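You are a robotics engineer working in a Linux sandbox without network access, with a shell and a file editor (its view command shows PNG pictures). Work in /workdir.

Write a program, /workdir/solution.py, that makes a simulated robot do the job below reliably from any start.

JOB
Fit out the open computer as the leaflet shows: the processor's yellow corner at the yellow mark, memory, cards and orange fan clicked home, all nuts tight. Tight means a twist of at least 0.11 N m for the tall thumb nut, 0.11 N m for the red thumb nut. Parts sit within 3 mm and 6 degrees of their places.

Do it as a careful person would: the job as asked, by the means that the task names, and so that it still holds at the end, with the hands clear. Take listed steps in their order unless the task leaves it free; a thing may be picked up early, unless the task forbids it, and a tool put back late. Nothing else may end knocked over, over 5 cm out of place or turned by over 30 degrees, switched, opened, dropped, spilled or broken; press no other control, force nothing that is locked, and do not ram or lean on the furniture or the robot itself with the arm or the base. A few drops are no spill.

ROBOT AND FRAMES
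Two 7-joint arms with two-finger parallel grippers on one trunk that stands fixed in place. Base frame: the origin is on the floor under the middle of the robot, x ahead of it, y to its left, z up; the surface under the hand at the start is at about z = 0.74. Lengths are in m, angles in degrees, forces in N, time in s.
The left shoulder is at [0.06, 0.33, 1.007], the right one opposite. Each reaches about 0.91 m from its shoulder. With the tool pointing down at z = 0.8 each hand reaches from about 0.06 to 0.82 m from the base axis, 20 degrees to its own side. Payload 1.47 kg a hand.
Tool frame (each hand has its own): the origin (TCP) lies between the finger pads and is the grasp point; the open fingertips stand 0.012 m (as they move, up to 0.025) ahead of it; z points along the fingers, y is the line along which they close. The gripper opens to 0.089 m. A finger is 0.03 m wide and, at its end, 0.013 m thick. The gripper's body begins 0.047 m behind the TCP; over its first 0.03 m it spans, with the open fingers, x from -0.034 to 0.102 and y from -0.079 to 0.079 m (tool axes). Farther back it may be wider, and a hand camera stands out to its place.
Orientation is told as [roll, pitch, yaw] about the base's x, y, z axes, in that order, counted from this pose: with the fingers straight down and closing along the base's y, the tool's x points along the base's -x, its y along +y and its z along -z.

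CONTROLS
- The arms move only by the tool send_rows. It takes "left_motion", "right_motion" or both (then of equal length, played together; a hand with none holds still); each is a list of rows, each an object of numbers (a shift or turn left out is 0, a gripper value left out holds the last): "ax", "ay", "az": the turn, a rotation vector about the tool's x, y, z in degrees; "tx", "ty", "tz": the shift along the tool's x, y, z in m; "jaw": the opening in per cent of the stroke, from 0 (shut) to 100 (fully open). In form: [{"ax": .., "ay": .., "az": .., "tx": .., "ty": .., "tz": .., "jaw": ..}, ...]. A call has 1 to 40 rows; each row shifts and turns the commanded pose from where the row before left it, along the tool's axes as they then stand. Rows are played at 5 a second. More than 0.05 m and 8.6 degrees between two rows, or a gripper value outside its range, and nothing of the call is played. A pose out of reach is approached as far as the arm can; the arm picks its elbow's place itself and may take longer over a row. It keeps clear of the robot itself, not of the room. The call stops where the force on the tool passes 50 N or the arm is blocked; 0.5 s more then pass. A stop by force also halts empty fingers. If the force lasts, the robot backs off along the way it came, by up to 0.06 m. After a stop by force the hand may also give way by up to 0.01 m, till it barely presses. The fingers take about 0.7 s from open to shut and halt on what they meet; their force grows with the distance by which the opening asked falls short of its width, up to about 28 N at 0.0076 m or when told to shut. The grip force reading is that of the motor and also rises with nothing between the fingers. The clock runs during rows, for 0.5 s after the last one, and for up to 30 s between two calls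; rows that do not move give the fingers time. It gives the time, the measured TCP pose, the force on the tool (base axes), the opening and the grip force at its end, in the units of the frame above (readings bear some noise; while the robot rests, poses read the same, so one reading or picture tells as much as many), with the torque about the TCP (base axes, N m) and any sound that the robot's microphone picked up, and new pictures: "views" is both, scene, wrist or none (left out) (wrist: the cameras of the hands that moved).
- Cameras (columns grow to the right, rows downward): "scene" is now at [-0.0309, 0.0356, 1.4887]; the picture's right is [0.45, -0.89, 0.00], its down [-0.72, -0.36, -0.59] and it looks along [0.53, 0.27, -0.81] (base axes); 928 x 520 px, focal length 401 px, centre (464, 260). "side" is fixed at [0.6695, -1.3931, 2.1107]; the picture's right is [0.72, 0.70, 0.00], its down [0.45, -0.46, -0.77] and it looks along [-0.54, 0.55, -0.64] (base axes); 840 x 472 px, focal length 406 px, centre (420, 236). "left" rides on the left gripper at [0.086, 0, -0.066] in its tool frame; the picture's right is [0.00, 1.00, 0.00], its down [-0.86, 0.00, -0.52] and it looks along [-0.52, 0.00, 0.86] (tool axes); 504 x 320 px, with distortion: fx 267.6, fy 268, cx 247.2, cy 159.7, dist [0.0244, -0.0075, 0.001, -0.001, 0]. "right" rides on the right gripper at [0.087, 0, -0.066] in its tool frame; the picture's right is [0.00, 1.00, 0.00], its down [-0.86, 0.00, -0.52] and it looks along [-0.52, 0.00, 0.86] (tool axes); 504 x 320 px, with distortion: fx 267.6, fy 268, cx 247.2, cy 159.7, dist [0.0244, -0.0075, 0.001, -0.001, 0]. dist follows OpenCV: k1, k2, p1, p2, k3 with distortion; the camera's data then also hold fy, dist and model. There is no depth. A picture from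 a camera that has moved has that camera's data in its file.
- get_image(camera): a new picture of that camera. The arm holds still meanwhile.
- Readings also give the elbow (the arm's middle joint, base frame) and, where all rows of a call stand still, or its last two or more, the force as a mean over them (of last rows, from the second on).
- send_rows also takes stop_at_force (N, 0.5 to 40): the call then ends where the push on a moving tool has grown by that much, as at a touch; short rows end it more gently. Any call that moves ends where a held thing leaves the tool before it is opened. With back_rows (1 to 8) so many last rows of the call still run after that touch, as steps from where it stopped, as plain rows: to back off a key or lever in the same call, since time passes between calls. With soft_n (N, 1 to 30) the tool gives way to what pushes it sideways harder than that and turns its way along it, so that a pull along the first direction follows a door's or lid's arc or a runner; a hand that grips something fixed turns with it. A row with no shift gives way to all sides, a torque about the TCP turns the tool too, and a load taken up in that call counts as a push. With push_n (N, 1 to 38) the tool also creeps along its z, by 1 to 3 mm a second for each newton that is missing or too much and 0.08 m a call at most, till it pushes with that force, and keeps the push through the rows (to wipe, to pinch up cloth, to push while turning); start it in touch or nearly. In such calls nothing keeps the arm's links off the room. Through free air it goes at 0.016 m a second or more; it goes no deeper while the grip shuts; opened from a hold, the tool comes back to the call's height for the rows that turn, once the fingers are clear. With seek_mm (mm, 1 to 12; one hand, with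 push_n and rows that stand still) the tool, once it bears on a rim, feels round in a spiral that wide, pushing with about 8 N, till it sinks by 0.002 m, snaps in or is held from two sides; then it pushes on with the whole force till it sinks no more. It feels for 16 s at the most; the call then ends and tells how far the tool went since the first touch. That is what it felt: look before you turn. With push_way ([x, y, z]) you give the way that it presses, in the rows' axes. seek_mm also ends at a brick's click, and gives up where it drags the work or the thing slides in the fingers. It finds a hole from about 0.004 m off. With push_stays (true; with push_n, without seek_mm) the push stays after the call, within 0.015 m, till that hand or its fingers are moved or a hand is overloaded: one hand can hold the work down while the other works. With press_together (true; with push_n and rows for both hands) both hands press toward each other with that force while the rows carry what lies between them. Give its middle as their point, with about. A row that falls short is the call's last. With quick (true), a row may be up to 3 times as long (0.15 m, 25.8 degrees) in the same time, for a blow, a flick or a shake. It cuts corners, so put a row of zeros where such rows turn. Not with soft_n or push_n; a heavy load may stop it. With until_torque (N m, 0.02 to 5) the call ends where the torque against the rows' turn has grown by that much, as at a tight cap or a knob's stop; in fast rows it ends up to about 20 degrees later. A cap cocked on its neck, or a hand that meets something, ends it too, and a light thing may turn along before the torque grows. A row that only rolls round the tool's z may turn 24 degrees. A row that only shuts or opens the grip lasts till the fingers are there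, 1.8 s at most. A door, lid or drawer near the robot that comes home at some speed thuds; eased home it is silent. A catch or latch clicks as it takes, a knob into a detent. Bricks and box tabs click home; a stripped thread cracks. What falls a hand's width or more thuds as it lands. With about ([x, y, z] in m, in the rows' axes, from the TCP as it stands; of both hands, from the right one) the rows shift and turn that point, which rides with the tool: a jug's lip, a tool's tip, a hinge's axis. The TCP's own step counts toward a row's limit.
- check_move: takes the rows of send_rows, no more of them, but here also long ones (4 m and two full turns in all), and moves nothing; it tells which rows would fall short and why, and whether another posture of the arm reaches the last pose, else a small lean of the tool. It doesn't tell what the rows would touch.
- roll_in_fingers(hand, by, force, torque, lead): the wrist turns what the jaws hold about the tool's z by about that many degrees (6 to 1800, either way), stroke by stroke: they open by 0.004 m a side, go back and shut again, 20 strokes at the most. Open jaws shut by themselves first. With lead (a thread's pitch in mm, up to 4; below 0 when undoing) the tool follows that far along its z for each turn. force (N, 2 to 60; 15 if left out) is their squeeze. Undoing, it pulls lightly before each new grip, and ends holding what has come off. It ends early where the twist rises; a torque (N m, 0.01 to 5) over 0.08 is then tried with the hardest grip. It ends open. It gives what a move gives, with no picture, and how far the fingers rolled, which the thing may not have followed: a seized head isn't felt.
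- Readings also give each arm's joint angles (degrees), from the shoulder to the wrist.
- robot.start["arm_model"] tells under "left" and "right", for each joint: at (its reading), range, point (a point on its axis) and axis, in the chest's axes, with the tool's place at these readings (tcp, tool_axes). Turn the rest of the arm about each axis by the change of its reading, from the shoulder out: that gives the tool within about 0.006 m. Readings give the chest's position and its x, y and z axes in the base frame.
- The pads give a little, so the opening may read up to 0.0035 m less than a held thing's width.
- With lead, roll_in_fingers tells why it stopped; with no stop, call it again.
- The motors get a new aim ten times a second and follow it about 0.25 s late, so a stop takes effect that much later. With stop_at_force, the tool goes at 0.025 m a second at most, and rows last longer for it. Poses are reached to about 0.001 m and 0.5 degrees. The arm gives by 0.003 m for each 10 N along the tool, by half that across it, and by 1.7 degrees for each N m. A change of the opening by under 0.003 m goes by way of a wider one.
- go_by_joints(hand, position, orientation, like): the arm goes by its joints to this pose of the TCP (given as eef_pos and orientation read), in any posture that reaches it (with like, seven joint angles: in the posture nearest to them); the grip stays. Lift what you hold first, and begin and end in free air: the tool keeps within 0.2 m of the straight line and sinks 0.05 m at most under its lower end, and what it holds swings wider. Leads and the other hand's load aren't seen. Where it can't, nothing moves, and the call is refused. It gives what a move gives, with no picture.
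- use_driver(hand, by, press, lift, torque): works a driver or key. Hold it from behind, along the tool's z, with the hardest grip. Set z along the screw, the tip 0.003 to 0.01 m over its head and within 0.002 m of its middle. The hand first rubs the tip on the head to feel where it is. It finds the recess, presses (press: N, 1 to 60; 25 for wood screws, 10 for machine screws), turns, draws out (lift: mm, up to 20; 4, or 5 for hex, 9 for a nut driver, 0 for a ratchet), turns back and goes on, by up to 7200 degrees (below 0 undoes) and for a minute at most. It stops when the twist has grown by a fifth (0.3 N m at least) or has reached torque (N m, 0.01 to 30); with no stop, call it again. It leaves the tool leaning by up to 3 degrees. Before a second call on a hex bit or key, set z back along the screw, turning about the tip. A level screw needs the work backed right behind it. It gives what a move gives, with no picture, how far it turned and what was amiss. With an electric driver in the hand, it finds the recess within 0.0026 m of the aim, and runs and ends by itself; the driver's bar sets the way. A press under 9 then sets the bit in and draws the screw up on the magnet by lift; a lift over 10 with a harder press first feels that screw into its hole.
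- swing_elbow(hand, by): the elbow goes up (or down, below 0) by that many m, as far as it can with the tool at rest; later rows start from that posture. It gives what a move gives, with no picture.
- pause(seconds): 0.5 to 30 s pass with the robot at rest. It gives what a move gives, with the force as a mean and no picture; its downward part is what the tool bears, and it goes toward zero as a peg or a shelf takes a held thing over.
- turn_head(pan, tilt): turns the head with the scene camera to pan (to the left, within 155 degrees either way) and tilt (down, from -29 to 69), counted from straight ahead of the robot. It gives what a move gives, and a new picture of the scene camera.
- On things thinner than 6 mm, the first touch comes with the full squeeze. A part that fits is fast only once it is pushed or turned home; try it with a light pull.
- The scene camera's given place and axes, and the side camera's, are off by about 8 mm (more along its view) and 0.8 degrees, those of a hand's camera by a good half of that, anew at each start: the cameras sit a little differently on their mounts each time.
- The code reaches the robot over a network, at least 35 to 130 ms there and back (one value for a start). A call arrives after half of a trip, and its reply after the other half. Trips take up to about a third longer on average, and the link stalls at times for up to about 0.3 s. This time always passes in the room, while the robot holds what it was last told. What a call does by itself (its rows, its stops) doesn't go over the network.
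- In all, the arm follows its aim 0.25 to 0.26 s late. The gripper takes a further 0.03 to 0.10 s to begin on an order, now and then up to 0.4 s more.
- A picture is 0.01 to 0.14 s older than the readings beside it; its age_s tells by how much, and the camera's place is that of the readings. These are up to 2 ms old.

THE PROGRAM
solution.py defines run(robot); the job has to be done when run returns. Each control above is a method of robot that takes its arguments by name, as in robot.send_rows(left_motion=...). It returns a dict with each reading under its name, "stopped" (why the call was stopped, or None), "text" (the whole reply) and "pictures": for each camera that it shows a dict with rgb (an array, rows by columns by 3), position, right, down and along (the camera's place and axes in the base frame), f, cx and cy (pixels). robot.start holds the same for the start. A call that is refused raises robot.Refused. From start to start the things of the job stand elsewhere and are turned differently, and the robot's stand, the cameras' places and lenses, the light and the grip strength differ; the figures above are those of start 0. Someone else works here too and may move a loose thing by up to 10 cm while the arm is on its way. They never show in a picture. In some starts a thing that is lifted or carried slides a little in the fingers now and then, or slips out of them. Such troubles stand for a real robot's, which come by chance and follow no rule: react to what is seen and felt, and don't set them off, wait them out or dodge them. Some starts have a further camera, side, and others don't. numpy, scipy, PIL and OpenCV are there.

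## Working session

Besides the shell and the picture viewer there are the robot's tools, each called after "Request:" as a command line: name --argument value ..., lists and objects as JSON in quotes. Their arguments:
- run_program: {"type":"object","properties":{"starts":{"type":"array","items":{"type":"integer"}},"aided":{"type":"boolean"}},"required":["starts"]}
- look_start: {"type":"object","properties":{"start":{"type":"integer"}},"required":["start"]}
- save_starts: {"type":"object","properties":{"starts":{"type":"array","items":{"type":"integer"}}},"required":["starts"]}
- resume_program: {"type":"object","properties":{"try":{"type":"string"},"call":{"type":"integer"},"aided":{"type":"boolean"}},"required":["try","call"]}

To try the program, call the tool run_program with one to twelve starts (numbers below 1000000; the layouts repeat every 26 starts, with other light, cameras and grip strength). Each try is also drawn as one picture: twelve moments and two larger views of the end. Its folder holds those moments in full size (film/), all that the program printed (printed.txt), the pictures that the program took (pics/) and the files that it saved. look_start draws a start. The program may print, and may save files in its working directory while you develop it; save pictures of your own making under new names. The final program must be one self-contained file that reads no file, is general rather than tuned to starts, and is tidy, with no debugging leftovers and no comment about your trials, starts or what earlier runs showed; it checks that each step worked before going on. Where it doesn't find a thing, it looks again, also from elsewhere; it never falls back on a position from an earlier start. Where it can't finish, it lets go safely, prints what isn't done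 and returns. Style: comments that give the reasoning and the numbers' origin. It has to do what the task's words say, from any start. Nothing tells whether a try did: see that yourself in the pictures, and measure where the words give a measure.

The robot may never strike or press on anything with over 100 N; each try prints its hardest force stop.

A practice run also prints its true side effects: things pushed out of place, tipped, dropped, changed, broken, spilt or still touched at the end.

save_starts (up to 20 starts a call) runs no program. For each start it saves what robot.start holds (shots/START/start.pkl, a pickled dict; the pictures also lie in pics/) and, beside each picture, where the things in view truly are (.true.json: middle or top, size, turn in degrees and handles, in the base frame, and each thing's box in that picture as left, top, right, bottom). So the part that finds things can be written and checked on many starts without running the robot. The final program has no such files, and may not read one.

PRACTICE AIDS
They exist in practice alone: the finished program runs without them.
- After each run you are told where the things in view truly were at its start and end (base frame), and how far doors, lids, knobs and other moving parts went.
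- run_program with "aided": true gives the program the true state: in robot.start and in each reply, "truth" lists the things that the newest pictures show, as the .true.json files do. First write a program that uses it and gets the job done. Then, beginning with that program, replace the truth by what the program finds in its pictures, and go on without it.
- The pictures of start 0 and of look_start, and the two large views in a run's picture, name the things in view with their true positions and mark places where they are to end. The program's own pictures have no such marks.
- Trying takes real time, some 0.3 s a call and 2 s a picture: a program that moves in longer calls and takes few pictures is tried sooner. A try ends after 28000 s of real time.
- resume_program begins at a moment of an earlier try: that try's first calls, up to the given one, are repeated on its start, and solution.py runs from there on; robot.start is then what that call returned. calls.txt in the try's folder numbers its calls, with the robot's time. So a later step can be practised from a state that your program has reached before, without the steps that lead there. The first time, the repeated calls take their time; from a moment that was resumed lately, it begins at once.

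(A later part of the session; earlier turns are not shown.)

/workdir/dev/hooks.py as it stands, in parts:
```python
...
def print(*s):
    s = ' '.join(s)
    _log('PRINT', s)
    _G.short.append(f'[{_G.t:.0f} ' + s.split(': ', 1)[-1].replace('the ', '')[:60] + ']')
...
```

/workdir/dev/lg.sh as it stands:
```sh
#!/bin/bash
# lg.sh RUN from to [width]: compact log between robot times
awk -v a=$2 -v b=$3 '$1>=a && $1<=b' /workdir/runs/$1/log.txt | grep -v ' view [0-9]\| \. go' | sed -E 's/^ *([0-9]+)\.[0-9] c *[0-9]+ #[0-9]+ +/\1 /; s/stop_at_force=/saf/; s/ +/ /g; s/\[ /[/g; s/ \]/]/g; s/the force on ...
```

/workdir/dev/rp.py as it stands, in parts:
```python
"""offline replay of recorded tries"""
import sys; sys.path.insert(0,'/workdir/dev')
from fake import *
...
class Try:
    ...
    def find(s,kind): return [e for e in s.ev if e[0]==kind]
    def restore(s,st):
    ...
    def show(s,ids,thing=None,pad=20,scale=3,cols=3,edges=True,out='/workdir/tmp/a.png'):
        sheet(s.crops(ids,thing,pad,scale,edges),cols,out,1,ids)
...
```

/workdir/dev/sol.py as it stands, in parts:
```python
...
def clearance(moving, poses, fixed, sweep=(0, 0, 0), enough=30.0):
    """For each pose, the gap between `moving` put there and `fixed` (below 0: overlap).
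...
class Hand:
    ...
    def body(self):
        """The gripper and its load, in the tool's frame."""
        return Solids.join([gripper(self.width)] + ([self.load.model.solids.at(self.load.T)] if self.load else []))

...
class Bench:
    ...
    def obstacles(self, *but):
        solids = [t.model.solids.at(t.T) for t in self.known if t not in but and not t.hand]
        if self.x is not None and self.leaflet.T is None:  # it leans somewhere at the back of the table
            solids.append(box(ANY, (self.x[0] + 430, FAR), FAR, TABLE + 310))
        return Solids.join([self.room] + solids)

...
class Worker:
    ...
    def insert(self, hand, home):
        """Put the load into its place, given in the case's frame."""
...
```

```bash
cd /workdir && tail -25 runs/020_start314/log.txt | cut -c1-220; echo; dev/lg.sh 020_start312 150 270 200 | head -70
```

```text
  74.0 c 165 #36       search tall thumb nut like 1.08 met 0.37 gap 0 err [0.5 6.8 0.6] yaw -110/26 tilt 0/0 BAD
  74.0 c 168 #36       search red thumb nut like 1.59 met 0.36 gap 0 at [871.2 139.  750.1] yaw -55 tilt 0
  74.0 c 172 #36       search red thumb nut like 1.00 met 0.28 gap 0 at [768.6  -5.8 763.9] yaw -45 tilt 95
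  74.0 c 172 #36     identify [0, 1, 2, 3, 4, 5, 6, 7, 8, 9, 10, 11, 12, 13] None
  74.0 c 178 #36       search rack like 1.43 met 0.22 gap -6 at [610.9 595.8 740. ] yaw 6 tilt 0
  74.0 c 186 #36   Traceback (most recent call last):
  File "solution.py", line 2262, in run
    try: dev_run(robot)
         ~~~~~~~^^^^^^^
  File "solution.py", line 2269, in dev_run
    w = Worker(robot); w.eyes.survey()
                       ~~~~~~~~~~~~~^^
  File "solution.py", line 2214, in g
    try: out = f(self, *a, **k)
               ~^^^^^^^^^^^^^^^
  File "solution.py", line 1472, in survey
    bench.right.gain[:] = balance(views)
                          ~~~~~~~^^^^^^^
  File "solution.py", line 579, in balance
    found = np.vstack(found)
    return _nx.concatenate(arrs, 0, dtype=dtype, casting=casting)
           ~~~~~~~~~~~~~~~^^^^^^^^^^^^^^^^^^^^^^^^^^^^^^^^^^^^^^^
ValueError: need at least one array to concatenate


166 measure processor [30, 31, 32] met 65 65 64 65 63 63 45 45 68 of 177 moved [1. 0.5 -0.6] [1.5 -1.1 -0.5] err [0.1 0.4 0.4] yaw 142/142 tilt 42/39
166 inspected processor True err [0.1 0.4 0.4] yaw 142/142 tilt 42/39
166 PROC:L18
166 grip [0. 1. 0. -0.9 0. -0.5 11.9 0. 23.4] 38.0
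169 . se l 1 [0. 0. 0.] [54.0] -> [578.4 -7.3 891.9] [0.1 -14.9 -90.] F [0.4 0. -0.2] w53.9 dt2.2 
172 locate processor [33] met 84 74 of 255 moved [-0.4 -0.2 0.] [0.2 0.3 -0.2] err [-0.2 0.2 0.4] yaw 142/142 tilt 43/39
175 . se l 8 [0.5 0.3 70.6] saf4 -> [574.3 -36.8 823.3] [-0.1 17.6 142.] F [-0.7 0.4 0.4] w53.9 dt3.7 
175 locate processor [33, 34] met 75 75 of 314 moved [-0. 0. -0.] [-0. -0.1 0.] err [-0.3 0.2 0.4] yaw 142/142 tilt 43/39
180 . se l 19 [-0.1 0. 46.5] saf4 -> [583.8 -48.3 779.1] [-0.2 17.2 142.] F [0.5 -1.1 0.7] w53.9 dt4.7 
182 . se l 1 [0. 0. 0.] [0.0] -> [583.4 -48.7 779.4] [-0.3 17.2 141.9] F [-0.4 -0.7 1.4] w34.8 dt1.6 
187 . se l 13 [37.5 -0.4 -119.6] saf16 -> [584.7 -47.2 905.] [-0.2 17.1 141.9] F [0.4 -0.5 -1.] w34.8 dt5.7 
187 locate processor held [35] met 51 51 74 81 6 51 70 86 56 of 38 moved [-1.1 0. 1.5] [0. 12. -0.] err [-1.9 -0.7 -1.7] yaw 142/142 tilt 31/36
187 V48
194 locate processor held [36] met 87 of 40 moved [-0. 0. -0.] [0. -0. -0.] err [-1. 0.8 -1.] yaw -30/-30 tilt 0/6
199 . se l 11 [-81.8 0. 73.5] saf4 -> [371.6 779.5 783.1] [0. 48.1 -30.2] F [-0.7 0.5 -1.3] w34.8 dt5.2 
202 . se l 13 [-14.1 0. 12.7] saf4 -> [371.3 780.6 769.5] [0. 48.1 -30.1] F [-0.2 1. 0.6] w34.8 dt2.9 STOP stopped in row 12 (left hand): touch
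203 . se l 1 [0. 0. 0.] [50.8] -> [370.7 780.4 770.1] [0. 48.1 -30.1] F [-0.4 -0.1 -1.1] w50.4 dt1.5 
206 . se l 9 [0. 0. -45.] saf8 -> [400. 763.6 801.6] [0. 48. -30.2] F [0.7 -0.8 1.] w50.4 dt2.5 
212 . se l 14 [0. 0. -136.9] saf16 -> [487.7 710.9 893.9] [0. 48.1 -30.3] F [0.7 0.1 -0.8] w50.4 dt6.2 
212 INSPECT processor
221 measure processor [37, 38, 39] met 88 87 77 77 88 87 87 86 88 of 182 moved [-0.3 -1.4 -0.] [-0. -0. 0.2] err [0.5 -0. 0.2] yaw -30/-30 tilt 0/0
221 inspected processor True err [0.5 -0. 0.2] yaw -30/-30 tilt 0/0
221 PROC:L0
221 grip [0. 1. 0. 0. 0. -1. 0. 0. 23.3] 38.0
224 . se l 1 [0. 0. 0.] [54.0] -> [425.3 750.5 924.4] [0. -15. 149.9] F [0.3 0.2 -0.7] w54.3 dt2.7 
232 locate processor [40] met 82 87 87 84 of 258 moved [0.1 -0. 0.] [-0. 0. 0.] err [0.7 -0. 0.2] yaw -30/-30 tilt 0/0
236 . se l 8 [-0.1 0.1 75.3] saf4 -> [365.4 782.4 810.2] [-0.1 0. -29.8] F [0.5 -0.3 0.] w54.3 dt4.1 
236 locate processor [40, 41] met 72 84 83 84 of 314 moved [-0.1 0.3 -0.] [0. 0. 0.] err [0.5 0.2 0.2] yaw -30/-30 tilt 0/0
242 . se l 21 [0.3 0.2 52.2] saf4 -> [364.5 781.9 761.9] [-0.1 0. -29.9] F [0.1 -0.4 1.1] w54.3 dt5.6 STOP stopped in row 21 (left hand): touch
244 . se l 7 [0. 0. 0.] [0.0] push_n=3 -> [363.6 782.1 767.] [0.1 0. -30.] F [0.8 0. 1.9] w32.6 dt2.6 
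250 . se l 13 [0. 0.2 -124.] saf16 -> [362.7 781.7 888.4] [0.1 0. -29.9] F [-0.8 0.6 -0.2] w32.6 dt5.6 
250 locate processor held [42] met 40 40 55 54 4 32 15 52 57 of 42 moved [-1.2 -0. 0.8] [0. 0. -0.] err [-0.1 0. -1.1] yaw -30/-30 tilt 0/0
250 I0
253 locate processor held [43] met 59 59 59 56 15 30 10 59 56 of 36 moved [-0. -0. -0.] [-0. 0.1 0.] err [-0.3 -1.2 -0.2] yaw -88/-88 tilt 0/0
253 locate case [43] met 69 68 of 908 moved [0.6 -0. 0.] [0. 0. -0.] err [0.3 -0.1 0.] yaw -88/-88 tilt 0/0
259 . se l 10 [0.1 0.6 93.3] saf4 -> [472.3 435.5 796.3] [0.1 0.1 -87.9] F [-0.1 0.6 0.5] w32.6 dt5.8 
259 locate processor held [44] met 50 50 50 49 15 15 19 48 50 of 43 moved [0. -0. 0.] [-0. 0.1 0.] err [0.4 -0.9 -2.2] yaw -88/-88 tilt 0/0
259 locate case [43, 44] met 48 60 of 1569 moved [0.1 0. 0.] [0. 0. 0.] err [0.4 -0.1 0.] yaw -88/-88 tilt 0/0
261 . se l 1 [0.1 0.1 6.] saf4 -> [471.5 434.5 791.5] [0.1 0.1 -87.9] F [0.1 0.1 0.5] w32.6 dt2.0 
264 . se l 10 [0. 0. 11.5] saf4 -> [472.3 433.5 784.8] [0.1 0.1 -87.9] F [0.7 -0.6 -1.] w32.6 dt2.7 STOP stopped in row 10 (left hand): touch
266 . se l 8 [0. 0. 0.] soft_n=2 push_n=3 -> [472.6 433.6 784.7] [0. 0.2 -87.9] F [-0.4 0.4 2.8] w32.6 dt2.3 
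267 . se l 1 [0. 0. 0.] [48.6] -> [471.7 433.7 783.2] [0.2 -0.3 -87.8] F [0.2 -0.4 -0.8] w48.7 dt1.0 
269 . se l 9 [-0. 0. -45.] saf8 -> [472.6 434.1 828.6] [0.2 -0.3 -87.8] F [-0.1 1.7 0.9] w48.7 dt2.4 
```

```bash
cd /workdir && cat src/40_search.py
```

```text
class Canvas:
    """A view at half size, painted over with the known things, to tell what is not yet explained."""

    def __init__(self, view, things):
        self.view = view
        self.pixels, colours = view.grid(2)
        self.shape = tuple((view.size[::-1] + 1) // 2)
        self.codes = colour_codes(colours * view.gain)
        solids, owner = view.scene([t for t in things if t.T is not None])
        self.depth, hit, shade = view.render(self.pixels, solids)
        self.depth[np.append(owner, -1)[hit] == owner[-1]] = 0  # nothing counts where a gripper is
        self.now = np.maximum(LIKE[self.codes, np.where(hit < 0, PRINT, shade)], 0).astype(np.float32)

    def paint(self, thing, keep=False):
        """Over the pixels that the thing covers: what they gain, their likelihood and their number."""
        T = inverse(self.view.camera) @ thing.place(self.view.tools)
        if thing.model.loose and not self.view.may_show(T[:3, 3], thing.model.radius):
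            return 0, 0, 0
        solids = thing.model.solids.at(T)
        corners = self.view.project(solids.corners().reshape(-1, 3))
        low, high = np.clip([corners.min(0) / 2, corners.max(0) / 2 + 1], 0, self.shape[::-1]).astype(int)
        at = np.add.outer(np.arange(low[1], high[1]) * self.shape[1], np.arange(low[0], high[0])).ravel()
        depth, hit, shade = self.view.render(self.pixels[at], solids)
        shows = (hit >= 0) & (depth < self.depth[at] + 0.5)
        at, like = at[shows], LIKE[self.codes[at[shows]], shade[shows]].astype(np.float32)
        gain = np.sum(np.maximum(like - self.now[at], -3))
        if keep:
            self.depth[at], self.now[at] = depth[shows], np.maximum(like, 0)
        return gain, like.sum(), len(at)

    def gains(self, shades, blur):
        """For each of the shades, a blurred picture of what it would gain at each pixel."""
        gains = np.maximum(LIKE[self.codes[:, None], shades].T - self.now, -0.8 / blur) * (self.depth > 0)
        return np.array([cv2.GaussianBlur(g.reshape(self.shape), (0, 0), blur).ravel() for g in gains])

    def index(self, points):
        """The pixel of each point (camera's frame), and whether the point shows there."""
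        scale = 0.5 / np.maximum(points[..., 2], 1)
        column, row = ((points[..., i] * scale * float(self.view.focal[i]) + float(self.view.centre[i] + 1) / 2).astype(np.int32)
                       for i in (0, 1))
        shows = (column > 0) & (column < self.shape[1]) & (row > 0) & (row < self.shape[0]) & (points[..., 2] > 20)
        at = (row * self.shape[1] + column) * shows
        return at, shows & (points[..., 2] < self.depth[at] + 6)


def votes(canvases, shades, points):
    """For each point, the mean gain of the best of the shades over the views that show it."""
    total, count = np.zeros((2, len(points)))
    for canvas in canvases:
        at, shows = canvas.index(apply(inverse(canvas.view.camera), points))
        total += canvas.gains(shades, 1).max(0)[at] * shows
        count += shows
    return total / (count + 0.7)


def floor_grid(x, y, step=8):
    return np.stack(np.meshgrid(np.arange(*x, step), np.arange(*y, step), [TABLE], indexing='ij'), -1)[:, :, 0]


def find_table(views):
    """The table as the rectangle that holds the most of its colour."""
    grid = floor_grid((150, 1100), (-350, 1000))
    blank = Thing(Model('blank', [box(ANY, (150, 1100), (-350, 1000), (0, TABLE))], 1), np.eye(4))
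    vote = votes([Canvas(v, [blank]) for v in views], [CLOTH], grid.reshape(-1, 3)).reshape(grid.shape[:2])
    worth = np.where(vote > 0.7, 1, -0.1)
    spans = [slice(None)] * 2
    for axis in (1, 0, 1, 0):
        spans[axis] = slice(None)
        total = np.append(0, np.cumsum(worth[tuple(spans)].sum(1 - axis)))
        end = np.argmax(total - np.minimum.accumulate(total))
        spans[axis] = slice(total[:end + 1].argmin(), end)
    top = grid[tuple(spans)]
    x, y = np.array([top[0, 0, :2] - 4, top[-1, -1, :2] + 4]).T
    return Thing(Model('table', [box(CLOTH, x, y, (TABLE - 25, TABLE))], 1, loose=False), np.eye(4))


def lowest(model, T):
    """Height of the model's lowest point."""
    solids = model.solids
    up = (T[..., None, 2:3, :3] @ solids.T[:, :3, :3])[..., 0, :] * solids.half
    down = np.where(solids.kind == ROD, norm(up[..., :2]) + np.abs(up[..., 2]), np.abs(up).sum(-1))
    return (T[..., 2, :3] @ solids.T[:, :3, 3].T - down).min(-1) + T[..., 2, 3]


SIDES_UP = pose(turn=[0 * X, 180 * X, 90 * X, -90 * X, 90 * Y, -90 * Y])


def guesses(model, canvases, x, y, count):
    """Random poses, most of them at rest, about the places that have the model's paints."""
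    grid = floor_grid(x, y)
    heights = np.array([4, 18, 36, 56])
    points = grid.reshape(-1, 3) + heights[:, None, None] * Z
    vote = votes(canvases, model.shades, points.reshape(-1, 3)).reshape(-1, *grid.shape[:2]).max(0)
    vote = cv2.GaussianBlur(np.clip(vote, 0, 0.8), (0, 0), 0.3 + model.radius / 40)
    chance = (vote.ravel() + 1e-6) ** 4
    turn = np.tile(np.eye(4), (count, 1, 1))
    lift = np.zeros(count)
    if model.loose:
        turn[:count // 2] = SIDES_UP[RANDOM.integers(6, size=count // 2)]
        turn[:count // 5, :3, :3] = Rotation.random(count // 5, RANDOM).as_matrix()
        lift = RANDOM.choice([0, 0, 0, 6, 12, 12, 20, 30], count)
    T = spin(Z, RANDOM.uniform(-model.yaw, model.yaw, count)) @ turn
    spots = grid.reshape(-1, 3)[RANDOM.choice(len(chance), count, p=chance / chance.sum())]
    return shifted(T, spots + RANDOM.uniform(-4, 4, (count, 3)) * (1, 1, 0) + np.outer(lift - lowest(model, T), Z))


def rough_worth(model, poses, canvases, maps, share):
    """What each pose would gain, by a share of the model's skin points, and how well it is seen."""
    count = int(len(model.skin) * share)
    skin, normal = model.skin[:count].astype(np.float32), model.normal[:count].astype(np.float32)
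    shade = np.searchsorted(model.shades, model.paint[:count]) + (poses[:, 2, :3] @ normal.T < 0.55)
    total, weight = np.zeros((2, len(poses)))
    for canvas, gains in zip(canvases, maps):
        T = (inverse(canvas.view.camera) @ poses).astype(np.float32)
        some = np.flatnonzero(canvas.view.may_show(T[:, :3, 3], model.radius))
        T = T[some]
        at, shows = canvas.index(apply(T, skin))
        eye = inverse(T)[:, :3, 3]
        facing = np.maximum(eye @ normal.T - np.sum(skin * normal, 1), 0) / norm(eye)[:, None]
        total[some] += np.sum(gains[shade[some], at] * shows * facing, 1) * 300 / norm(eye)
        weight[some] += 300 / norm(eye) * shows.mean(1)
    sunk = np.maximum(TABLE - 3 - lowest(model, poses), 0)
    return total * np.exp(-sunk / 10), np.sqrt(weight + 1)


def gap_of(thing, others):
    """How far the thing floats above all others or, below 0, is sunk in one; the rack has slots for that."""
    gaps = [(clearance(thing.model.solids, thing.T, t.model.solids.at(t.T))[0], t.model is RACK)
            for t in others if t is not thing and t.T is not None and t.hand is None]
    return min(max(gap, 0) if slotted else gap for gap, slotted in gaps)


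def worth(thing, canvases, others):
    """The exact gain of the thing, tempered by how well it is seen and by how it is borne."""
    gain, _, pixels = np.array([c.paint(thing) for c in canvases]).T
    far = np.array([norm(c.view.camera[:3, 3] - thing.T[:3, 3]) for c in canvases])
    seen = np.sum(300 / far * np.minimum(3 * pixels * far ** 2 / (np.max(pixels * far ** 2) + 1), 1))
    return max(np.sum(gain * far), 1) / np.sqrt(seen + 1) * np.interp(gap_of(thing, others), (-15, -5, 3, 8), (0.3, 1, 1, 0.7))


def likeness(thing, canvases):
    """How well the pixels that the thing would cover have its colours, and are better for it."""
    gain, like, pixels = np.sum([c.paint(thing) for c in canvases], 0)
    return gain / (pixels + 20)


def facing(thing, views, most=6):
    """The views that show the most of the thing from the nearest."""
    shown = []
    for view in views:
        points = apply(inverse(view.camera) @ thing.place(view.tools), thing.model.skin[:40])
        points = points[(points[:, 2] > 20) & view.inside(view.project(points))]
        free = cast(points / points[:, 2:], view.grippers.at(inverse(view.camera)))[0] > points[:, 2]
        shown.append(np.sum(free / norm(points)))
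    return [views[i] for i in np.argsort(shown)[::-1][:most] if shown[i] > 0]


def search(model, canvases, others, x, y, seeds=()):
    """The best place for one more thing of this model within the ranges x and y.

    Random guesses and the seeds climb uphill, ever fewer and in ever finer steps.
    Returns the thing, its likeness and its share of edges met.
    """
    T = np.vstack([guesses(model, canvases, x, y, 3000), np.reshape(seeds, (-1, 4, 4))])
    step = np.array([1, 1, 0.6, 1, 1, 1] if model.loose else [1, 1, 0, 0, 0, 1])
    step = step * np.repeat([2 + model.radius / 15, 3 + 200 / model.radius], 3)
    for keep, rounds, blur, share, size in ((120, 4, 1.7, 0.3, 1), (24, 7, 1.1, 0.6, 0.6), (10, 10, 0.6, 1, 0.3)):
        maps = [c.gains(model.shades, blur) for c in canvases]
        T = distinct(model, T[np.argsort(-np.divide(*rough_worth(model, T, canvases, maps, share)))], keep)
        if keep < 100:
            T = np.vstack([T, (T[:2, None] @ model.lookalikes[1:4]).reshape(-1, 4, 4)])
        for _ in range(rounds):
            steps = RANDOM.normal(size=(len(T), 8, 6)) * step * size * (RANDOM.random((len(T), 8, 6)) < 0.5)
            steps[:, 0] = 0
            tries = nudged(T[:, None], steps)
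            value = rough_worth(model, tries.reshape(-1, 4, 4), canvases, maps, share)[0]
            T = tries[np.arange(len(T)), value.reshape(len(T), -1).argmax(1)]
    return polish(model, T, canvases, others)


def polish(model, poses, canvases, others):
    """Fit the best few of the poses, then the lookalikes of the winner, by their edges."""
    views = [c.view for c in canvases]

    def best(poses, count):
        return sorted((Thing(model, T) for T in poses), key=lambda t: -worth(t, canvases, others))[:count]

    def fitted(few):
        met = [refit(thing, views, others) for thing in few]
        return max(zip(few, met), key=lambda pair: worth(pair[0], canvases, others) * (pair[1] + 0.1))

    thing, met = fitted(best(poses, 3))
    if met > 0.15:
        thing, met = fitted(best(thing.T @ model.lookalikes, 2) + [Thing(model, at_rest(thing, upright=True))])
    return thing, likeness(thing, canvases), met


def distinct(model, poses, count):
    """The first of the poses, leaving out those that all but repeat an earlier one."""
    poses = poses[:5 * count]
    marks = apply(poses, model.skin[:4]).reshape(-1, 12)
    poses = poses[~np.tril(norm(marks[:, None] - marks) < 6, -1).any(1)]
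    crowd = np.tril(norm(poses[:, None, :3, 3] - poses[:, :3, 3]) < model.radius, -1).sum(1)
    return poses[np.argsort(crowd > count // 4, kind='stable')[:count]]


def levelled(thing, ups=SIDES_UP[:, 2, :3]):
    """The pose nearest to the thing's own in which one of these directions of it points up."""
    up = thing.T[:3, :3] @ ups[np.argmax(ups @ thing.T[2, :3])]
    return nudged(thing.T, np.append(0 * Z, unit(np.cross(up, Z)) * angle(up, Z)))


def at_rest(thing, upright=False):
    T = levelled(thing, Z[None] if upright else thing.model.ups)
    return shifted(T, (TABLE - lowest(thing.model, T)) * Z)


def stray(thing, T):
    """How far the corners of the thing are from where the pose would have them."""
    return norm(apply(thing.T, thing.model.corners) - apply(T, thing.model.corners)).max()


def freedom(thing):
    """How a thing may move in a fit: one that nearly rests on the table, or is nearly level, is set so."""
    for T, most, spread in ((at_rest(thing), 2.5 if thing.model.loose else np.inf, LEVEL), (levelled(thing), 1.0, PLUMB)):
        if stray(thing, T) < most:
            thing.T = T
            return spread
    return LOOSE


def refit(thing, views, others):
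    """Fit one thing by its edges; the search leaves a large one some 15 pixels off."""
    views = facing(thing, views)
    if not thing.model.loose:
        return fit([thing], views, others, [freedom(thing)], (16, 10, 6, 4, 2))[0]
    fit([thing], views, others)
    return fit([thing], views, others, [freedom(thing)], (2,))[0]


def settle(thing, views, others):
    """Fit a thing to close views: at rest on the table, or level, unless these plainly fit worse."""
    rest, level = at_rest(thing), levelled(thing)
    borne = gap_of(thing, [t for t in others if t.model.name != 'table']) < 3  # else nothing could hold it up
    options = [(T, spread, favour) for T, spread, favour in (
        (rest, LEVEL, 1.1 if borne else 1.6), (level, PLUMB, 1.08), (thing.T, LOOSE, 1)) if stray(thing, T) < 9]
    return best_fit(thing, views, others, options, (4, 3, 2), shaky=True)
```

```bash
cd /workdir && cat src/30_views.py src/35_fit.py
```

```text
# --------------------------------------------------------------------- seeing

class Thing:
    """A model and where it is: in the base frame or, while a hand holds it, in that tool's."""

    def __init__(self, model, T=None):
        self.model, self.T, self.hand = model, T, None
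        self.seat = None  # its pose in the case's frame, once it is built in
        self.last = None  # where it was before it was lost
        self.sure = False  # whether its pose is good enough to grip it by
        self.fast = False  # whether it has clicked home or has caught its thread
        self.views = []  # the close views by which it was last measured
        self.failed = []  # hands and grips that came to nothing

    def lose(self):
        self.last, self.T, self.seat, self.sure, self.views = self.T, None, None, False, []

    def place(self, tools):
        return self.T if self.hand is None else tools[self.hand] @ self.T


def solids_of(things):
    """The solids of those things that lie in a known place."""
    return Solids.join([t.model.solids.at(t.T) for t in things if t.T is not None and t.hand is None])


class View:
    """One picture of a hand camera, freed of distortion, with both tools as they then stood."""

    def __init__(self, picture, hand, tools, grippers, mount):
        self.hand, self.tools, self.grippers, self.mount = hand, tools, grippers, mount
        self.focal = np.array([picture['f'], picture['fy']])
        self.centre = np.array([picture['cx'], picture['cy']])
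        K = np.diag([*self.focal, 1.0])
        K[:2, 2] = self.centre
        self.size = np.array(picture['rgb'].shape[1::-1])
        maps = cv2.initUndistortRectifyMap(K, np.array(picture['dist']), None, K, tuple(self.size), cv2.CV_32FC1)
        self.rgb = cv2.remap(np.ascontiguousarray(picture['rgb']), *maps, cv2.INTER_CUBIC,
                             borderMode=cv2.BORDER_REPLICATE)
        self.gain = np.ones(3)
        self.shift = np.zeros(3)  # what fits have added to the tool's position as it was read

    @property
    def camera(self):
        return self.tools[self.hand] @ self.mount

    def project(self, points):
        """Pixels of points given in the camera's frame."""
        return points[..., :2] / np.maximum(points[..., 2:], 1) * self.focal + self.centre

    def inside(self, pixels, border=0):
        room = np.minimum(pixels, self.size - 1 - pixels) - border
        return np.minimum(room[..., 0], room[..., 1]) >= 0

    def may_show(self, middle, radius):
        """Whether a ball in the camera's frame reaches into the picture."""
        slack = radius * self.focal[0] / np.maximum(middle[..., 2:], 1)
        return (middle[..., 2] > 20) & self.inside(self.project(middle), -slack)

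    def scene(self, things):
        """The solids of the things and grippers in the camera's frame, and whose each one is."""
        many = [t.model.solids.at(t.place(self.tools)) for t in things] + [self.grippers]
        return Solids.join(many).at(inverse(self.camera)), np.repeat(range(len(many)), list(map(len, many)))

    def rays(self, pixels):
        return np.column_stack([(pixels - self.centre) / self.focal, np.ones(len(pixels))])

    def render(self, pixels, solids):
        """Depth, index and shade of the solid at each pixel."""
        rays, back = self.rays(pixels), inverse(solids.T)
        depth, hit = cast(rays, solids)
        p = (np.einsum('nij,nj->ni', back[hit, :3, :3], rays * depth[:, None]) + back[hit, :3, 3]) / solids.half[hit]
        normal = p * ((np.abs(p) > 0.999) | ((solids.kind[hit] == ROD) & (np.abs(p[:, 2]) < 0.999))[:, None] * (X + Y > 0))
        up = np.einsum('ni,ni->n', normal, (back[:, :3, :3] @ self.camera[2, :3])[hit])
        return depth, hit, np.where(hit < 0, ANY, solids.paint[hit] + (up < 0.55))

    def grid(self, step):
        """Every step-th pixel: its place and its colour as the camera gave it."""
        pixels = np.stack(np.meshgrid(*(np.arange(0, n, step) for n in self.size)), -1)
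        return pixels.reshape(-1, 2), self.rgb[::step, ::step].reshape(-1, 3).astype(float)


def balance(views):
    """Gains that give the table its standard colour: it is the commonest blue-grey ahead of the robot."""
    found = []
    for view in views:
        pixels, colours = view.grid(4)
        rays = view.rays(pixels) @ view.camera[:3, :3].T
        spots = view.camera[:3, 3] + rays * (TABLE - view.camera[2, 3]) / np.minimum(rays[:, 2:], -1e-3)
        f = features(colours)
        found.append(colours[(np.abs(spots[:, :2] - (600, 330)) < (200, 430)).all(1)
                             & (np.abs(f - (-0.18, 0.08, 4.7)) < (0.15, 0.14, 0.9)).all(1)])
    found = np.vstack(found)
    tint = features(found)[:, :2]
    return CLOTH_COLOUR / np.median(found[norm(tint - np.median(tint, 0)) < 0.04], 0)
def outline(view, thing, solids, owner):
    """The thing's edges that show in the view between two shades: points, normals and the shades."""
    model, T = thing.model, inverse(view.camera) @ thing.place(view.tools)
    points, ways = [apply(T, model.edge_point)], [model.edge_way @ T[:3, :3].T]
    rods = model.solids[model.solids.kind == ROD].at(T)
    axis, middle, radius = rods.T[:, :3, 2], rods.T[:, :3, 3], rods.half[:, :1]
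    side = np.cross(axis, middle)
    sine = np.minimum(radius / (norm(side)[:, None] + 1e-9), 1)
    for sign, share in itertools.product((-1, 1), (-0.8, -0.4, 0, 0.4, 0.8)):  # where sight grazes a rod
        out = sign * np.sqrt(1 - sine ** 2) * unit(side) + sine * np.cross(axis, unit(side))
        points.append(middle + radius * out + share * rods.half[:, 2:] * axis)
        ways.append(axis)
    points, ways = np.vstack(points), np.vstack(ways)
    pixels = view.project(points)
    along = view.project(points + 0.1 * ways) - pixels
    keep = np.flatnonzero((points[:, 2] > 20) & view.inside(pixels, 6)
                          & (norm(along) * points[:, 2] > 0.025 * view.focal[0]))
    keep = keep[cast(view.rays(pixels[keep]), solids)[0] > points[keep, 2] - 0.7]
    points, pixels, normals = points[keep], pixels[keep], unit(along[keep])[:, ::-1] * (1, -1)
    probes = pixels + np.array([-0.3, -1.8, 0.3, 1.8])[:, None, None] * normals
    _, hit, shades = (a.reshape(4, -1) for a in view.render(probes.reshape(-1, 2), solids))
    keep = ((shades[0] == shades[1]) & (shades[2] == shades[3]) & (shades[0] != shades[2])
            & (np.append(owner, -1)[hit] != owner[-1]).all(0))
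    return apply(inverse(T), points[keep]), normals[keep], shades[::2, keep]


def find_edges(view, pixels, normals, shades, reach):
    """How far along each normal, up to `reach` pixels, the picture has that edge, and how clearly."""
    steps = np.arange(-reach - 3, reach + 4)
    line = pixels[:, None] + steps[:, None] * normals[:, None]
    aside = normals[:, None, ::-1] * (1, -1)
    colour = sum(cv2.remap(view.rgb, (line + k * aside).astype(np.float32), None, cv2.INTER_LINEAR,
                           borderMode=cv2.BORDER_REPLICATE) * (view.gain / 3) for k in (-1, 0, 1))
    slope = norm(colour[:, 2:] - colour[:, :-2])[:, 1:-1]
    codes = colour_codes(colour)
    lean = np.clip(LIKE[codes, shades[0][:, None]].astype(float) - LIKE[codes, shades[1][:, None]], -3, 3)
    change = (lean[:, :-6] + lean[:, 1:-5] - lean[:, 5:-1] - lean[:, 6:]) / 2
    before, peak, after = slope[:, :-2], slope[:, 1:-1], slope[:, 2:]
    clear = ((peak >= before) & (peak > after)) * peak ** 2 / (peak ** 2 + 15 ** 2) / (1 + np.exp(1.5 - change))
    pick = np.arange(len(pixels)), (clear / (1 + (steps[3:-3] / reach) ** 2)).argmax(1)
    fraction = (after - before)[pick] / (2 * (2 * peak - before - after)[pick] + 1e-6)
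    return steps[3:-3][pick[1]] + np.clip(fraction, -0.5, 0.5), clear[pick]


LOOSE = np.array([10, 10, 10, 10, 10, 10.0])
PLUMB = np.array([10, 10, 10, 0.002, 0.002, 10])
LEVEL = np.array([10, 10, 0.01, 0.002, 0.002, 10])
READING = 0.4  # scatter of a view's position: the mean of two readings that scatter by 0.55


def fit(things, views, others, spreads=None, reaches=(6, 4, 3, 2), shaky=False, calibrate=False):
    """Move the things until their edges lie on those in the views (Gauss-Newton).

    `spreads` tell how far each thing may be from where it now is (mm and degrees).  With
    `shaky` each view may shift by the noise of its reading, and with `calibrate` the
    camera's mount is fitted too.  Returns the share of edge points that were met, and their number.
    """
    count, first = len(things), [t.T for t in things]
    known = things + [t for t in others if t not in things and t.T is not None]
    spread = np.concatenate([*(spreads or [LOOSE] * count), [5, 5, 5, 1, 1, 1] if calibrate else [1e-4] * 6,
                             [READING if shaky else 1e-4] * 3 * len(views)])
    moved = np.concatenate([np.zeros(6 * count + 6), *(view.shift * shaky for view in views)])
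    for reach in reaches:
        seen = []
        for v, view in enumerate(views):
            solids, owner = view.scene(known)
            seen += [(k, v, *outline(view, t, solids, owner)) for k, t in enumerate(things)]
        for _ in range(2):
            met, H, g = np.zeros(2), np.diag(spread ** -2.0), -moved / spread ** 2
            for k, v, points, normals, shades in seen:
                if not len(points):
                    continue
                view, thing = views[v], things[k]
                T = thing.place(view.tools)
                p = apply(inverse(view.camera) @ T, points)
                miss, clear = find_edges(view, view.project(p), normals, shades, reach)
                weight = clear / (1 + (3 * miss / reach) ** 2) ** 2
                # Met is within the 0.7 pixels that an edge is found to and the 0.25 mm that a model is good to.
                met += np.sum((np.abs(miss) < 0.7 + 0.25 * view.focal[0] / p[:, 2]) & (clear > 0.2)), len(points)
                pull = normals * view.focal / p[:, 2:]  # pixels along the normal for each mm
                pull = np.column_stack([pull, -np.sum(pull * p[:, :2], 1) / p[:, 2]])
                world = pull @ view.camera[:3, :3].T
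                own = world @ (T @ inverse(thing.T))[:3, :3]
                tool = -pull @ view.mount[:3, :3].T
                J = np.hstack([own, np.radians(np.cross(points @ thing.T[:3, :3].T, own)),
                               tool, np.radians(np.cross(p @ view.mount[:3, :3].T, tool)),
                               -world * (thing.hand != view.hand)])
                at = np.r_[6 * k:6 * k + 6, 6 * count:6 * count + 6, 6 * count + 6 + 3 * v + np.arange(3)]
                H[np.ix_(at, at)] += J.T @ (J * weight[:, None])
                g[at] += J.T @ (weight * miss)
            for k, thing in enumerate(things):  # what is nearly on the table rests on it, if only by a corner
                if thing.hand is None and thing.model.loose and (height := lowest(thing.model, thing.T) - TABLE) < 1.5:
                    J = (lowest(thing.model, nudged(thing.T, np.eye(6) / 2)) - lowest(thing.model, nudged(thing.T, -np.eye(6) / 2)))
                    H[6 * k:6 * k + 6, 6 * k:6 * k + 6] += 20 * np.outer(J, J)
                    g[6 * k:6 * k + 6] -= 20 * height * J
            moved += (step := np.linalg.solve(H, g))
            for k, thing in enumerate(things):
                thing.T = nudged(first[k], moved[6 * k:6 * k + 6])
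            if calibrate:
                views[0].mount[:] = nudged(views[0].mount, step[6 * count:6 * count + 6])
            for view, shift in zip(views, step[6 * count + 6:].reshape(-1, 3)):
                view.tools[view.hand][:3, 3] += shift
                view.shift += shift
    return met[0] / (met[1] + 5), met[1]


def best_fit(thing, views, others, options, reaches=(6, 4, 3, 2), shaky=False):
    """Fit the thing from each option of pose, spread and favour; returns the share of edges met.

    The freer a fit, the more edges it meets by chance, so their number is weighed by the favour.
    """
    results = []
    for thing.T, spread, favour in options:
        share, count = fit([thing], views, others, [spread], reaches, shaky)
        results.append((favour * share * (count + 5), share, thing.T))
    _, share, thing.T = max(results, key=lambda result: result[0])
    return share
```

```bash
cd /workdir && dev/lg.sh 020_start312 266 285 200; echo; grep -n "REFUSED" runs/020_start*/log.txt | cut -c1-220 | head -40; echo; grep -v search runs/020_start314/log.txt | cut -c1-200 | head -60
```

```text
266 . se l 8 [0. 0. 0.] soft_n=2 push_n=3 -> [472.6 433.6 784.7] [0. 0.2 -87.9] F [-0.4 0.4 2.8] w32.6 dt2.3 
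267 . se l 1 [0. 0. 0.] [48.6] -> [471.7 433.7 783.2] [0.2 -0.3 -87.8] F [0.2 -0.4 -0.8] w48.7 dt1.0 
269 . se l 9 [-0. 0. -45.] saf8 -> [472.6 434.1 828.6] [0.2 -0.3 -87.8] F [-0.1 1.7 0.9] w48.7 dt2.4 
273 . se l 6 [0. -0. -57.1] saf16 -> [473. 432.7 885.8] [0.2 -0.3 -87.8] F [-1.1 -0.7 1.] w49.3 dt3.2 
273 locate_seated processor [45, 46] met 58 62 66 75 of 109 moved [-0.6 -1.9 -2.6] [0. 1.4 -0.3] err [1.1 -2.6 -2.4] yaw -88/-89 tilt 1/5 BAD
273 is_home True [1.3 0.7 -0.4] 1.5344792205009274
273 is_home True [1.3 0.7 -0.4] 1.5344792205009274
273 ===== heat sink
273 HEAT:L0
273 grip [1. 0. 0. 0. 0. -1. 0. 0. 17.5] 54.0
275 . se l 1 [0. 0. 0.] [70.0] -> [472.8 432.6 885.5] [0.2 -0.3 -87.8] F [0.4 -0.5 -0.1] w70.1 dt2.9 
277 locate heat sink [47] met 91 91 of 116 moved [-0.2 0.8 -0.] [-0. -0. -0.] err [-0.7 0.7 0.5] yaw -2/-2 tilt 0/0
281 . se l 7 [0.8 -0.3 62.4] saf4 -> [532.8 128.2 819.4] [-0.2 0. -91.7] F [0. -0.3 -0.6] w70.1 dt3.4 
281 locate heat sink [47, 48] met 74 85 of 206 moved [0.4 -0.3 -0.] [0.1 0. 0.] err [-0.3 0.3 0.5] yaw -2/-2 tilt 0/0

runs/020_start325/log.txt:38:  56.0 c  13 #36     REFUSED go_by_joints it found no way there; nothing moved [723.7 595.5 928.6] [  0. -15. -60.] [-27.  66.   0.  23.  15.  90.  93.]
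runs/020_start325/log.txt:40:  58.0 c  13 #38     REFUSED go_by_joints it found no way there; nothing moved [723.7 595.5 928.6] [  0. -15. -60.] [-27.  66.   0.  23.  15.  90.  93.]
runs/020_start325/log.txt:44:  61.2 c  13 #42     REFUSED go_by_joints it found no way there; nothing moved [723.7 595.5 928.6] [  0. -15. -60.] [-27.  66.   0.  23.  15.  90.  93.]
runs/020_start325/log.txt:45:  61.2 c  13 #43     REFUSED go_by_joints it found no way there; nothing moved [723.7 595.5 928.6] [  0. -15. -60.] [-23.  68. -25.  20.  38.  93.  90.]
runs/020_start325/log.txt:47:  62.4 c  13 #45     REFUSED go_by_joints it found no way there; nothing moved [723.7 595.5 928.6] [  0. -15. -60.] [-23.  68. -25.  20.  38.  93.  90.]
runs/020_start325/log.txt:51:  65.3 c  13 #49     REFUSED go_by_joints it found no way there; nothing moved [723.7 595.5 928.6] [  0. -15. -60.] [-23.  68. -25.  20.  38.  93.  90.]
runs/020_start325/log.txt:52:  65.3 c  13 #50     REFUSED go_by_joints it found no way there; nothing moved [723.7 595.5 928.6] [  0. -15. -60.] [-32.  67.  25.  23.  -8.  90.  98.]
runs/020_start325/log.txt:54:  66.4 c  13 #52     REFUSED go_by_joints it found no way there; nothing moved [723.7 595.5 928.6] [  0. -15. -60.] [-32.  67.  25.  23.  -8.  90.  98.]
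runs/020_start325/log.txt:58:  69.8 c  13 #56     REFUSED go_by_joints it found no way there; nothing moved [723.7 595.5 928.6] [  0. -15. -60.] [-32.  67.  25.  23.  -8.  90.  98.]

   5.0 c   6 #1      . go r     -> [ 299.7 -349.9 1149.2] [ 0.1  0.2 90.3] F [-0.4 -0.5 -0.1] w89.0 dt5.0  
  11.3 c   6 #2      . go l     -> [ 454.3  274.8 1100.5] [ 0.   0.2 40. ] F [ 0.1 -0.6  0.8] w88.8 dt6.3  
  11.3 c   6 #3      view 0 left
  17.5 c   6 #4      . go l     -> [ 485.3  356.3 1100.7] [  0.    0.  -39.8] F [ 0.3 -0.9 -0.4] w88.8 dt6.2  
  17.5 c   6 #5      view 1 left
  21.0 c   6 #6      . go l     -> [ 480.4  300.  1110. ] [ -0.1  20.  179.7] F [-0.5  0.6  0.2] w88.8 dt3.5  
  21.0 c   6 #7      view 2 left
  21.0 c   7 #7      identify [0, 1, 2] None
  30.2 c  14 #8      . go l     -> [464.3  42.5 930.8] [  19.8    9.8 -178.3] F [-1.3 -1.1 -0.2] w88.8 dt9.2  
  30.2 c  14 #9      view 3 left
  32.3 c  14 #10     . go l     -> [615.8 -53.3 932.2] [-20.1   9.6 118. ] F [-0.5 -0.7  0.2] w88.8 dt2.1  
  32.3 c  14 #11     view 4 left
  34.4 c  15 #12     . go l     -> [820.7  15.1 927.3] [  0.2  30.  149.8] F [0.9 0.4 0.9] w88.8 dt2.1  
  34.4 c  15 #13     view 5 left
  37.3 c  15 #14     . go l     -> [823.7 147.3 930.8] [  20.1    9.6 -117.9] F [-0.1 -0.1 -0.3] w88.8 dt2.9  
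  37.3 c  15 #15     view 6 left
  39.0 c  15 #16     . go l     -> [642.2  54.1 927.6] [   0.3   30.  -119.9] F [1.6 0.1 0.1] w88.8 dt1.7  
  39.0 c  15 #17     view 7 left
  41.6 c  15 #18     . go l     -> [402.6 110.1 930.5] [ 20.4   9.6 -88.2] F [ 0.2 -0.8 -0.5] w88.8 dt2.6  
  41.6 c  16 #19     view 8 left
  43.6 c  16 #20     . go l     -> [517.1 324.1 931.1] [-20.1   9.8 -31.4] F [-0.2 -0.4  0.9] w88.8 dt2.0  
  43.6 c  16 #21     view 9 left
  46.1 c  16 #22     . go l     -> [ 589.4  351.8 1000.3] [ -0.1 -13.6 -90.3] F [-1.4 -0.2 -0.5] w88.8 dt2.5  
  48.2 c  16 #23     . go l     -> [ 643.7  393.3 1090.4] [  20.4    9.7 -148.2] F [0.1 1.  0. ] w88.8 dt2.1  
  48.2 c  16 #24     view 10 left
  49.4 c  16 #25     . go l     -> [ 612.   380.3 1135.3] [  20.1   10.2 -150. ] F [-0.4  0.   0.6] w88.8 dt1.2  
  51.5 c  16 #26     . go l     -> [ 735.4  360.1 1094.9] [ 16.  -11.3 -92.7] F [ 0.5 -0.5 -0.8] w88.8 dt2.1  
  53.8 c  16 #27     . go l     -> [804.5 304.8 993.6] [  0.1 -15.2 -30.8] F [-0.3  0.   0.7] w88.8 dt2.3  
  55.0 c  16 #28     . go l     -> [822.4 306.7 926.5] [ -0.1 -15.  -29.9] F [-0.6 -0.9  0.1] w88.8 dt1.2  
  55.0 c  16 #29     view 11 left
  57.3 c  17 #30     . go l     -> [820.  407.4 931.5] [ 20.1   9.8 -88.4] F [0.1 0.6 0.4] w88.8 dt2.3  
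  57.3 c  17 #31     view 12 left
  63.0 c  21 #32     . go l     -> [804.2 409.6 996.3] [ 20.2   9.9 -87.3] F [ 0.  -1.5  1.3] w88.8 dt5.7  
  64.3 c  21 #33     . go l     -> [ 790.4  476.4 1074.7] [ 19.9  11.6 -90.2] F [ 0.1  0.1 -1. ] w88.8 dt1.3  
  66.2 c  21 #34     . go l     -> [ 732.1  580.5 1148.1] [ 20.2  10.9 -88.1] F [-0.3  0.7 -0.3] w88.8 dt1.9  
  74.0 c  21 #35     . go l     -> [ 761.5  591.5 1090.7] [ 20.5  10.  -88.4] F [0.3 0.6 0. ] w88.8 dt7.8  
  74.0 c  21 #36     view 13 left
  74.0 c  23 #36     identify [0, 1, 2, 3, 7, 11] None
  74.0 c  38 #36     identify [0, 1, 2, 3, 4, 5, 6, 7, 8, 9, 10, 11, 12, 13] None
  74.0 c 172 #36     identify [0, 1, 2, 3, 4, 5, 6, 7, 8, 9, 10, 11, 12, 13] None
  74.0 c 186 #36   Traceback (most recent call last):
  File "solution.py", line 2262, in run
    try: dev_run(robot)
         ~~~~~~~^^^^^^^
  File "solution.py", line 2269, in dev_run
    w = Worker(robot); w.eyes.survey()
                       ~~~~~~~~~~~~~^^
  File "solution.py", line 2214, in g
    try: out = f(self, *a, **k)
               ~^^^^^^^^^^^^^^^
  File "solution.py", line 1472, in survey
    bench.right.gain[:] = balance(views)
                          ~~~~~~~^^^^^^^
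  File "solution.py", line 579, in balance
    found = np.vstack(found)
    return _nx.concatenate(arrs, 0, dtype=dtype, casting=casting)
           ~~~~~~~~~~~~~~~^^^^^^^^^^^^^^^^^^^^^^^^^^^^^^^^^^^^^^^
ValueError: need at least one array to concatenate
```

```bash
cd /workdir && grep search runs/020_start314/log.txt | cut -c1-170 | head -12; cat > tmp/t1.py <<'E'
import sys; sys.path.insert(0,'/workdir/dev')
from rp import *
t=Try('020_start314'); st=t.find('end')[0][1]; t.restore(st); b=t.b
print(b.x,b.y,b.leaflet.T[:3], b.left.joints)
for e in t.find('identify')[:2]:
    t.restore(e[-1]); print([ (k.model.name,k.T[:3,3]) for k in b.known], b.left.joints, b.left.arm.limits)
    h=b.left; fixed=b.obstacles()
    links=h.arm.links(h.joints)
    for i in range(len(fixed)):
        g=[clearance(h.body(),h.tool,fixed[i:i+1])[0]]+[clearance(h.arm.limbs[k],links[k],fixed[i:i+1])[0] for k in (3,5)]
        if min(g)<25: print(i,np.round(g))
t.show([0,1,2,10,11,12,13],scale=1,cols=3)
E
python tmp/t1.py
```

```text
  21.0 c   9 #7        search leaflet like 0.79 met 0.06 gap -0 at [504.1 355.3 740. ] yaw -18 tilt 0
  21.0 c  12 #7        search leaflet like 0.79 met 0.07 gap 0 at [505.9 357.8 740. ] yaw -18 tilt 0
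  21.0 c  14 #7        search leaflet like 0.84 met 0.06 gap -0 at [504.5 370.1 740. ] yaw -17 tilt 0
  74.0 c  34 #36       search case like 0.43 met 0.20 gap -92 err [-3.5 10.1 -0. ] yaw -88/-90 tilt 0/0 BAD
  74.0 c  46 #36       search leaflet like 1.07 met 0.19 gap -0 at [792.7 376.8 740. ] yaw 1 tilt 0
  74.0 c  52 #36       search rack like 0.24 met 0.22 gap -0 at [623.2 596.6 740. ] yaw 5 tilt 0
  74.0 c  55 #36       search peg board like 1.87 met 0.38 gap 0 at [769.6  27.  740. ] yaw -88 tilt 0
  74.0 c  59 #36       search power supply like 0.60 met 0.27 gap -0 err [ 4.6 -3.3 -0. ] yaw -87/96 tilt 0/0 BAD
  74.0 c  62 #36       search graphics card like 1.49 met 0.53 gap 0 err [-4.6  5.8 -6. ] yaw -83/-85 tilt 0/0 BAD
  74.0 c  64 #36       search disk drive like 0.99 met 0.64 gap 0 err [-3.2  8.5 -5.4] yaw 97/-85 tilt 2/0 BAD
  74.0 c  66 #36       search disk drive like 0.73 met 0.56 gap 0 err [-4.   8.1 -4.9] yaw 97/-85 tilt 0/0 BAD
  74.0 c  69 #36       search disk drive like 0.92 met 0.75 gap 0 err [-0.8 11.4 -6.6] yaw -84/-85 tilt 6/0 BAD
[394. 970.] [-106.  790.] [[  1.    -0.02  -0.   793.12]
 [  0.02   1.     0.   378.11]
 [  0.    -0.     1.   740.  ]] [ 155.4  -73.5  -23.6   22.9 -156.4  104.9   74.1]
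[('table', array([0., 0., 0.]))] [  5.7 -26.6  -0.7 125.4  -2.3  61.4   5.5] [[-175. -116. -175.   -3. -175.  -95. -175.]
 [ 175.  118.  175.  181.  175.  178.  175.]]
[('table', array([0., 0., 0.])), ('leaflet', array([504.49, 370.07, 740.  ]))] [ 155.4  -73.5  -23.6   22.9 -156.4  104.9   74.1] [[-175. -116. -175.   -3. -175.  -95. -175.]
 [ 175.  118.  175.  181.  175.  178.  175.]]
```

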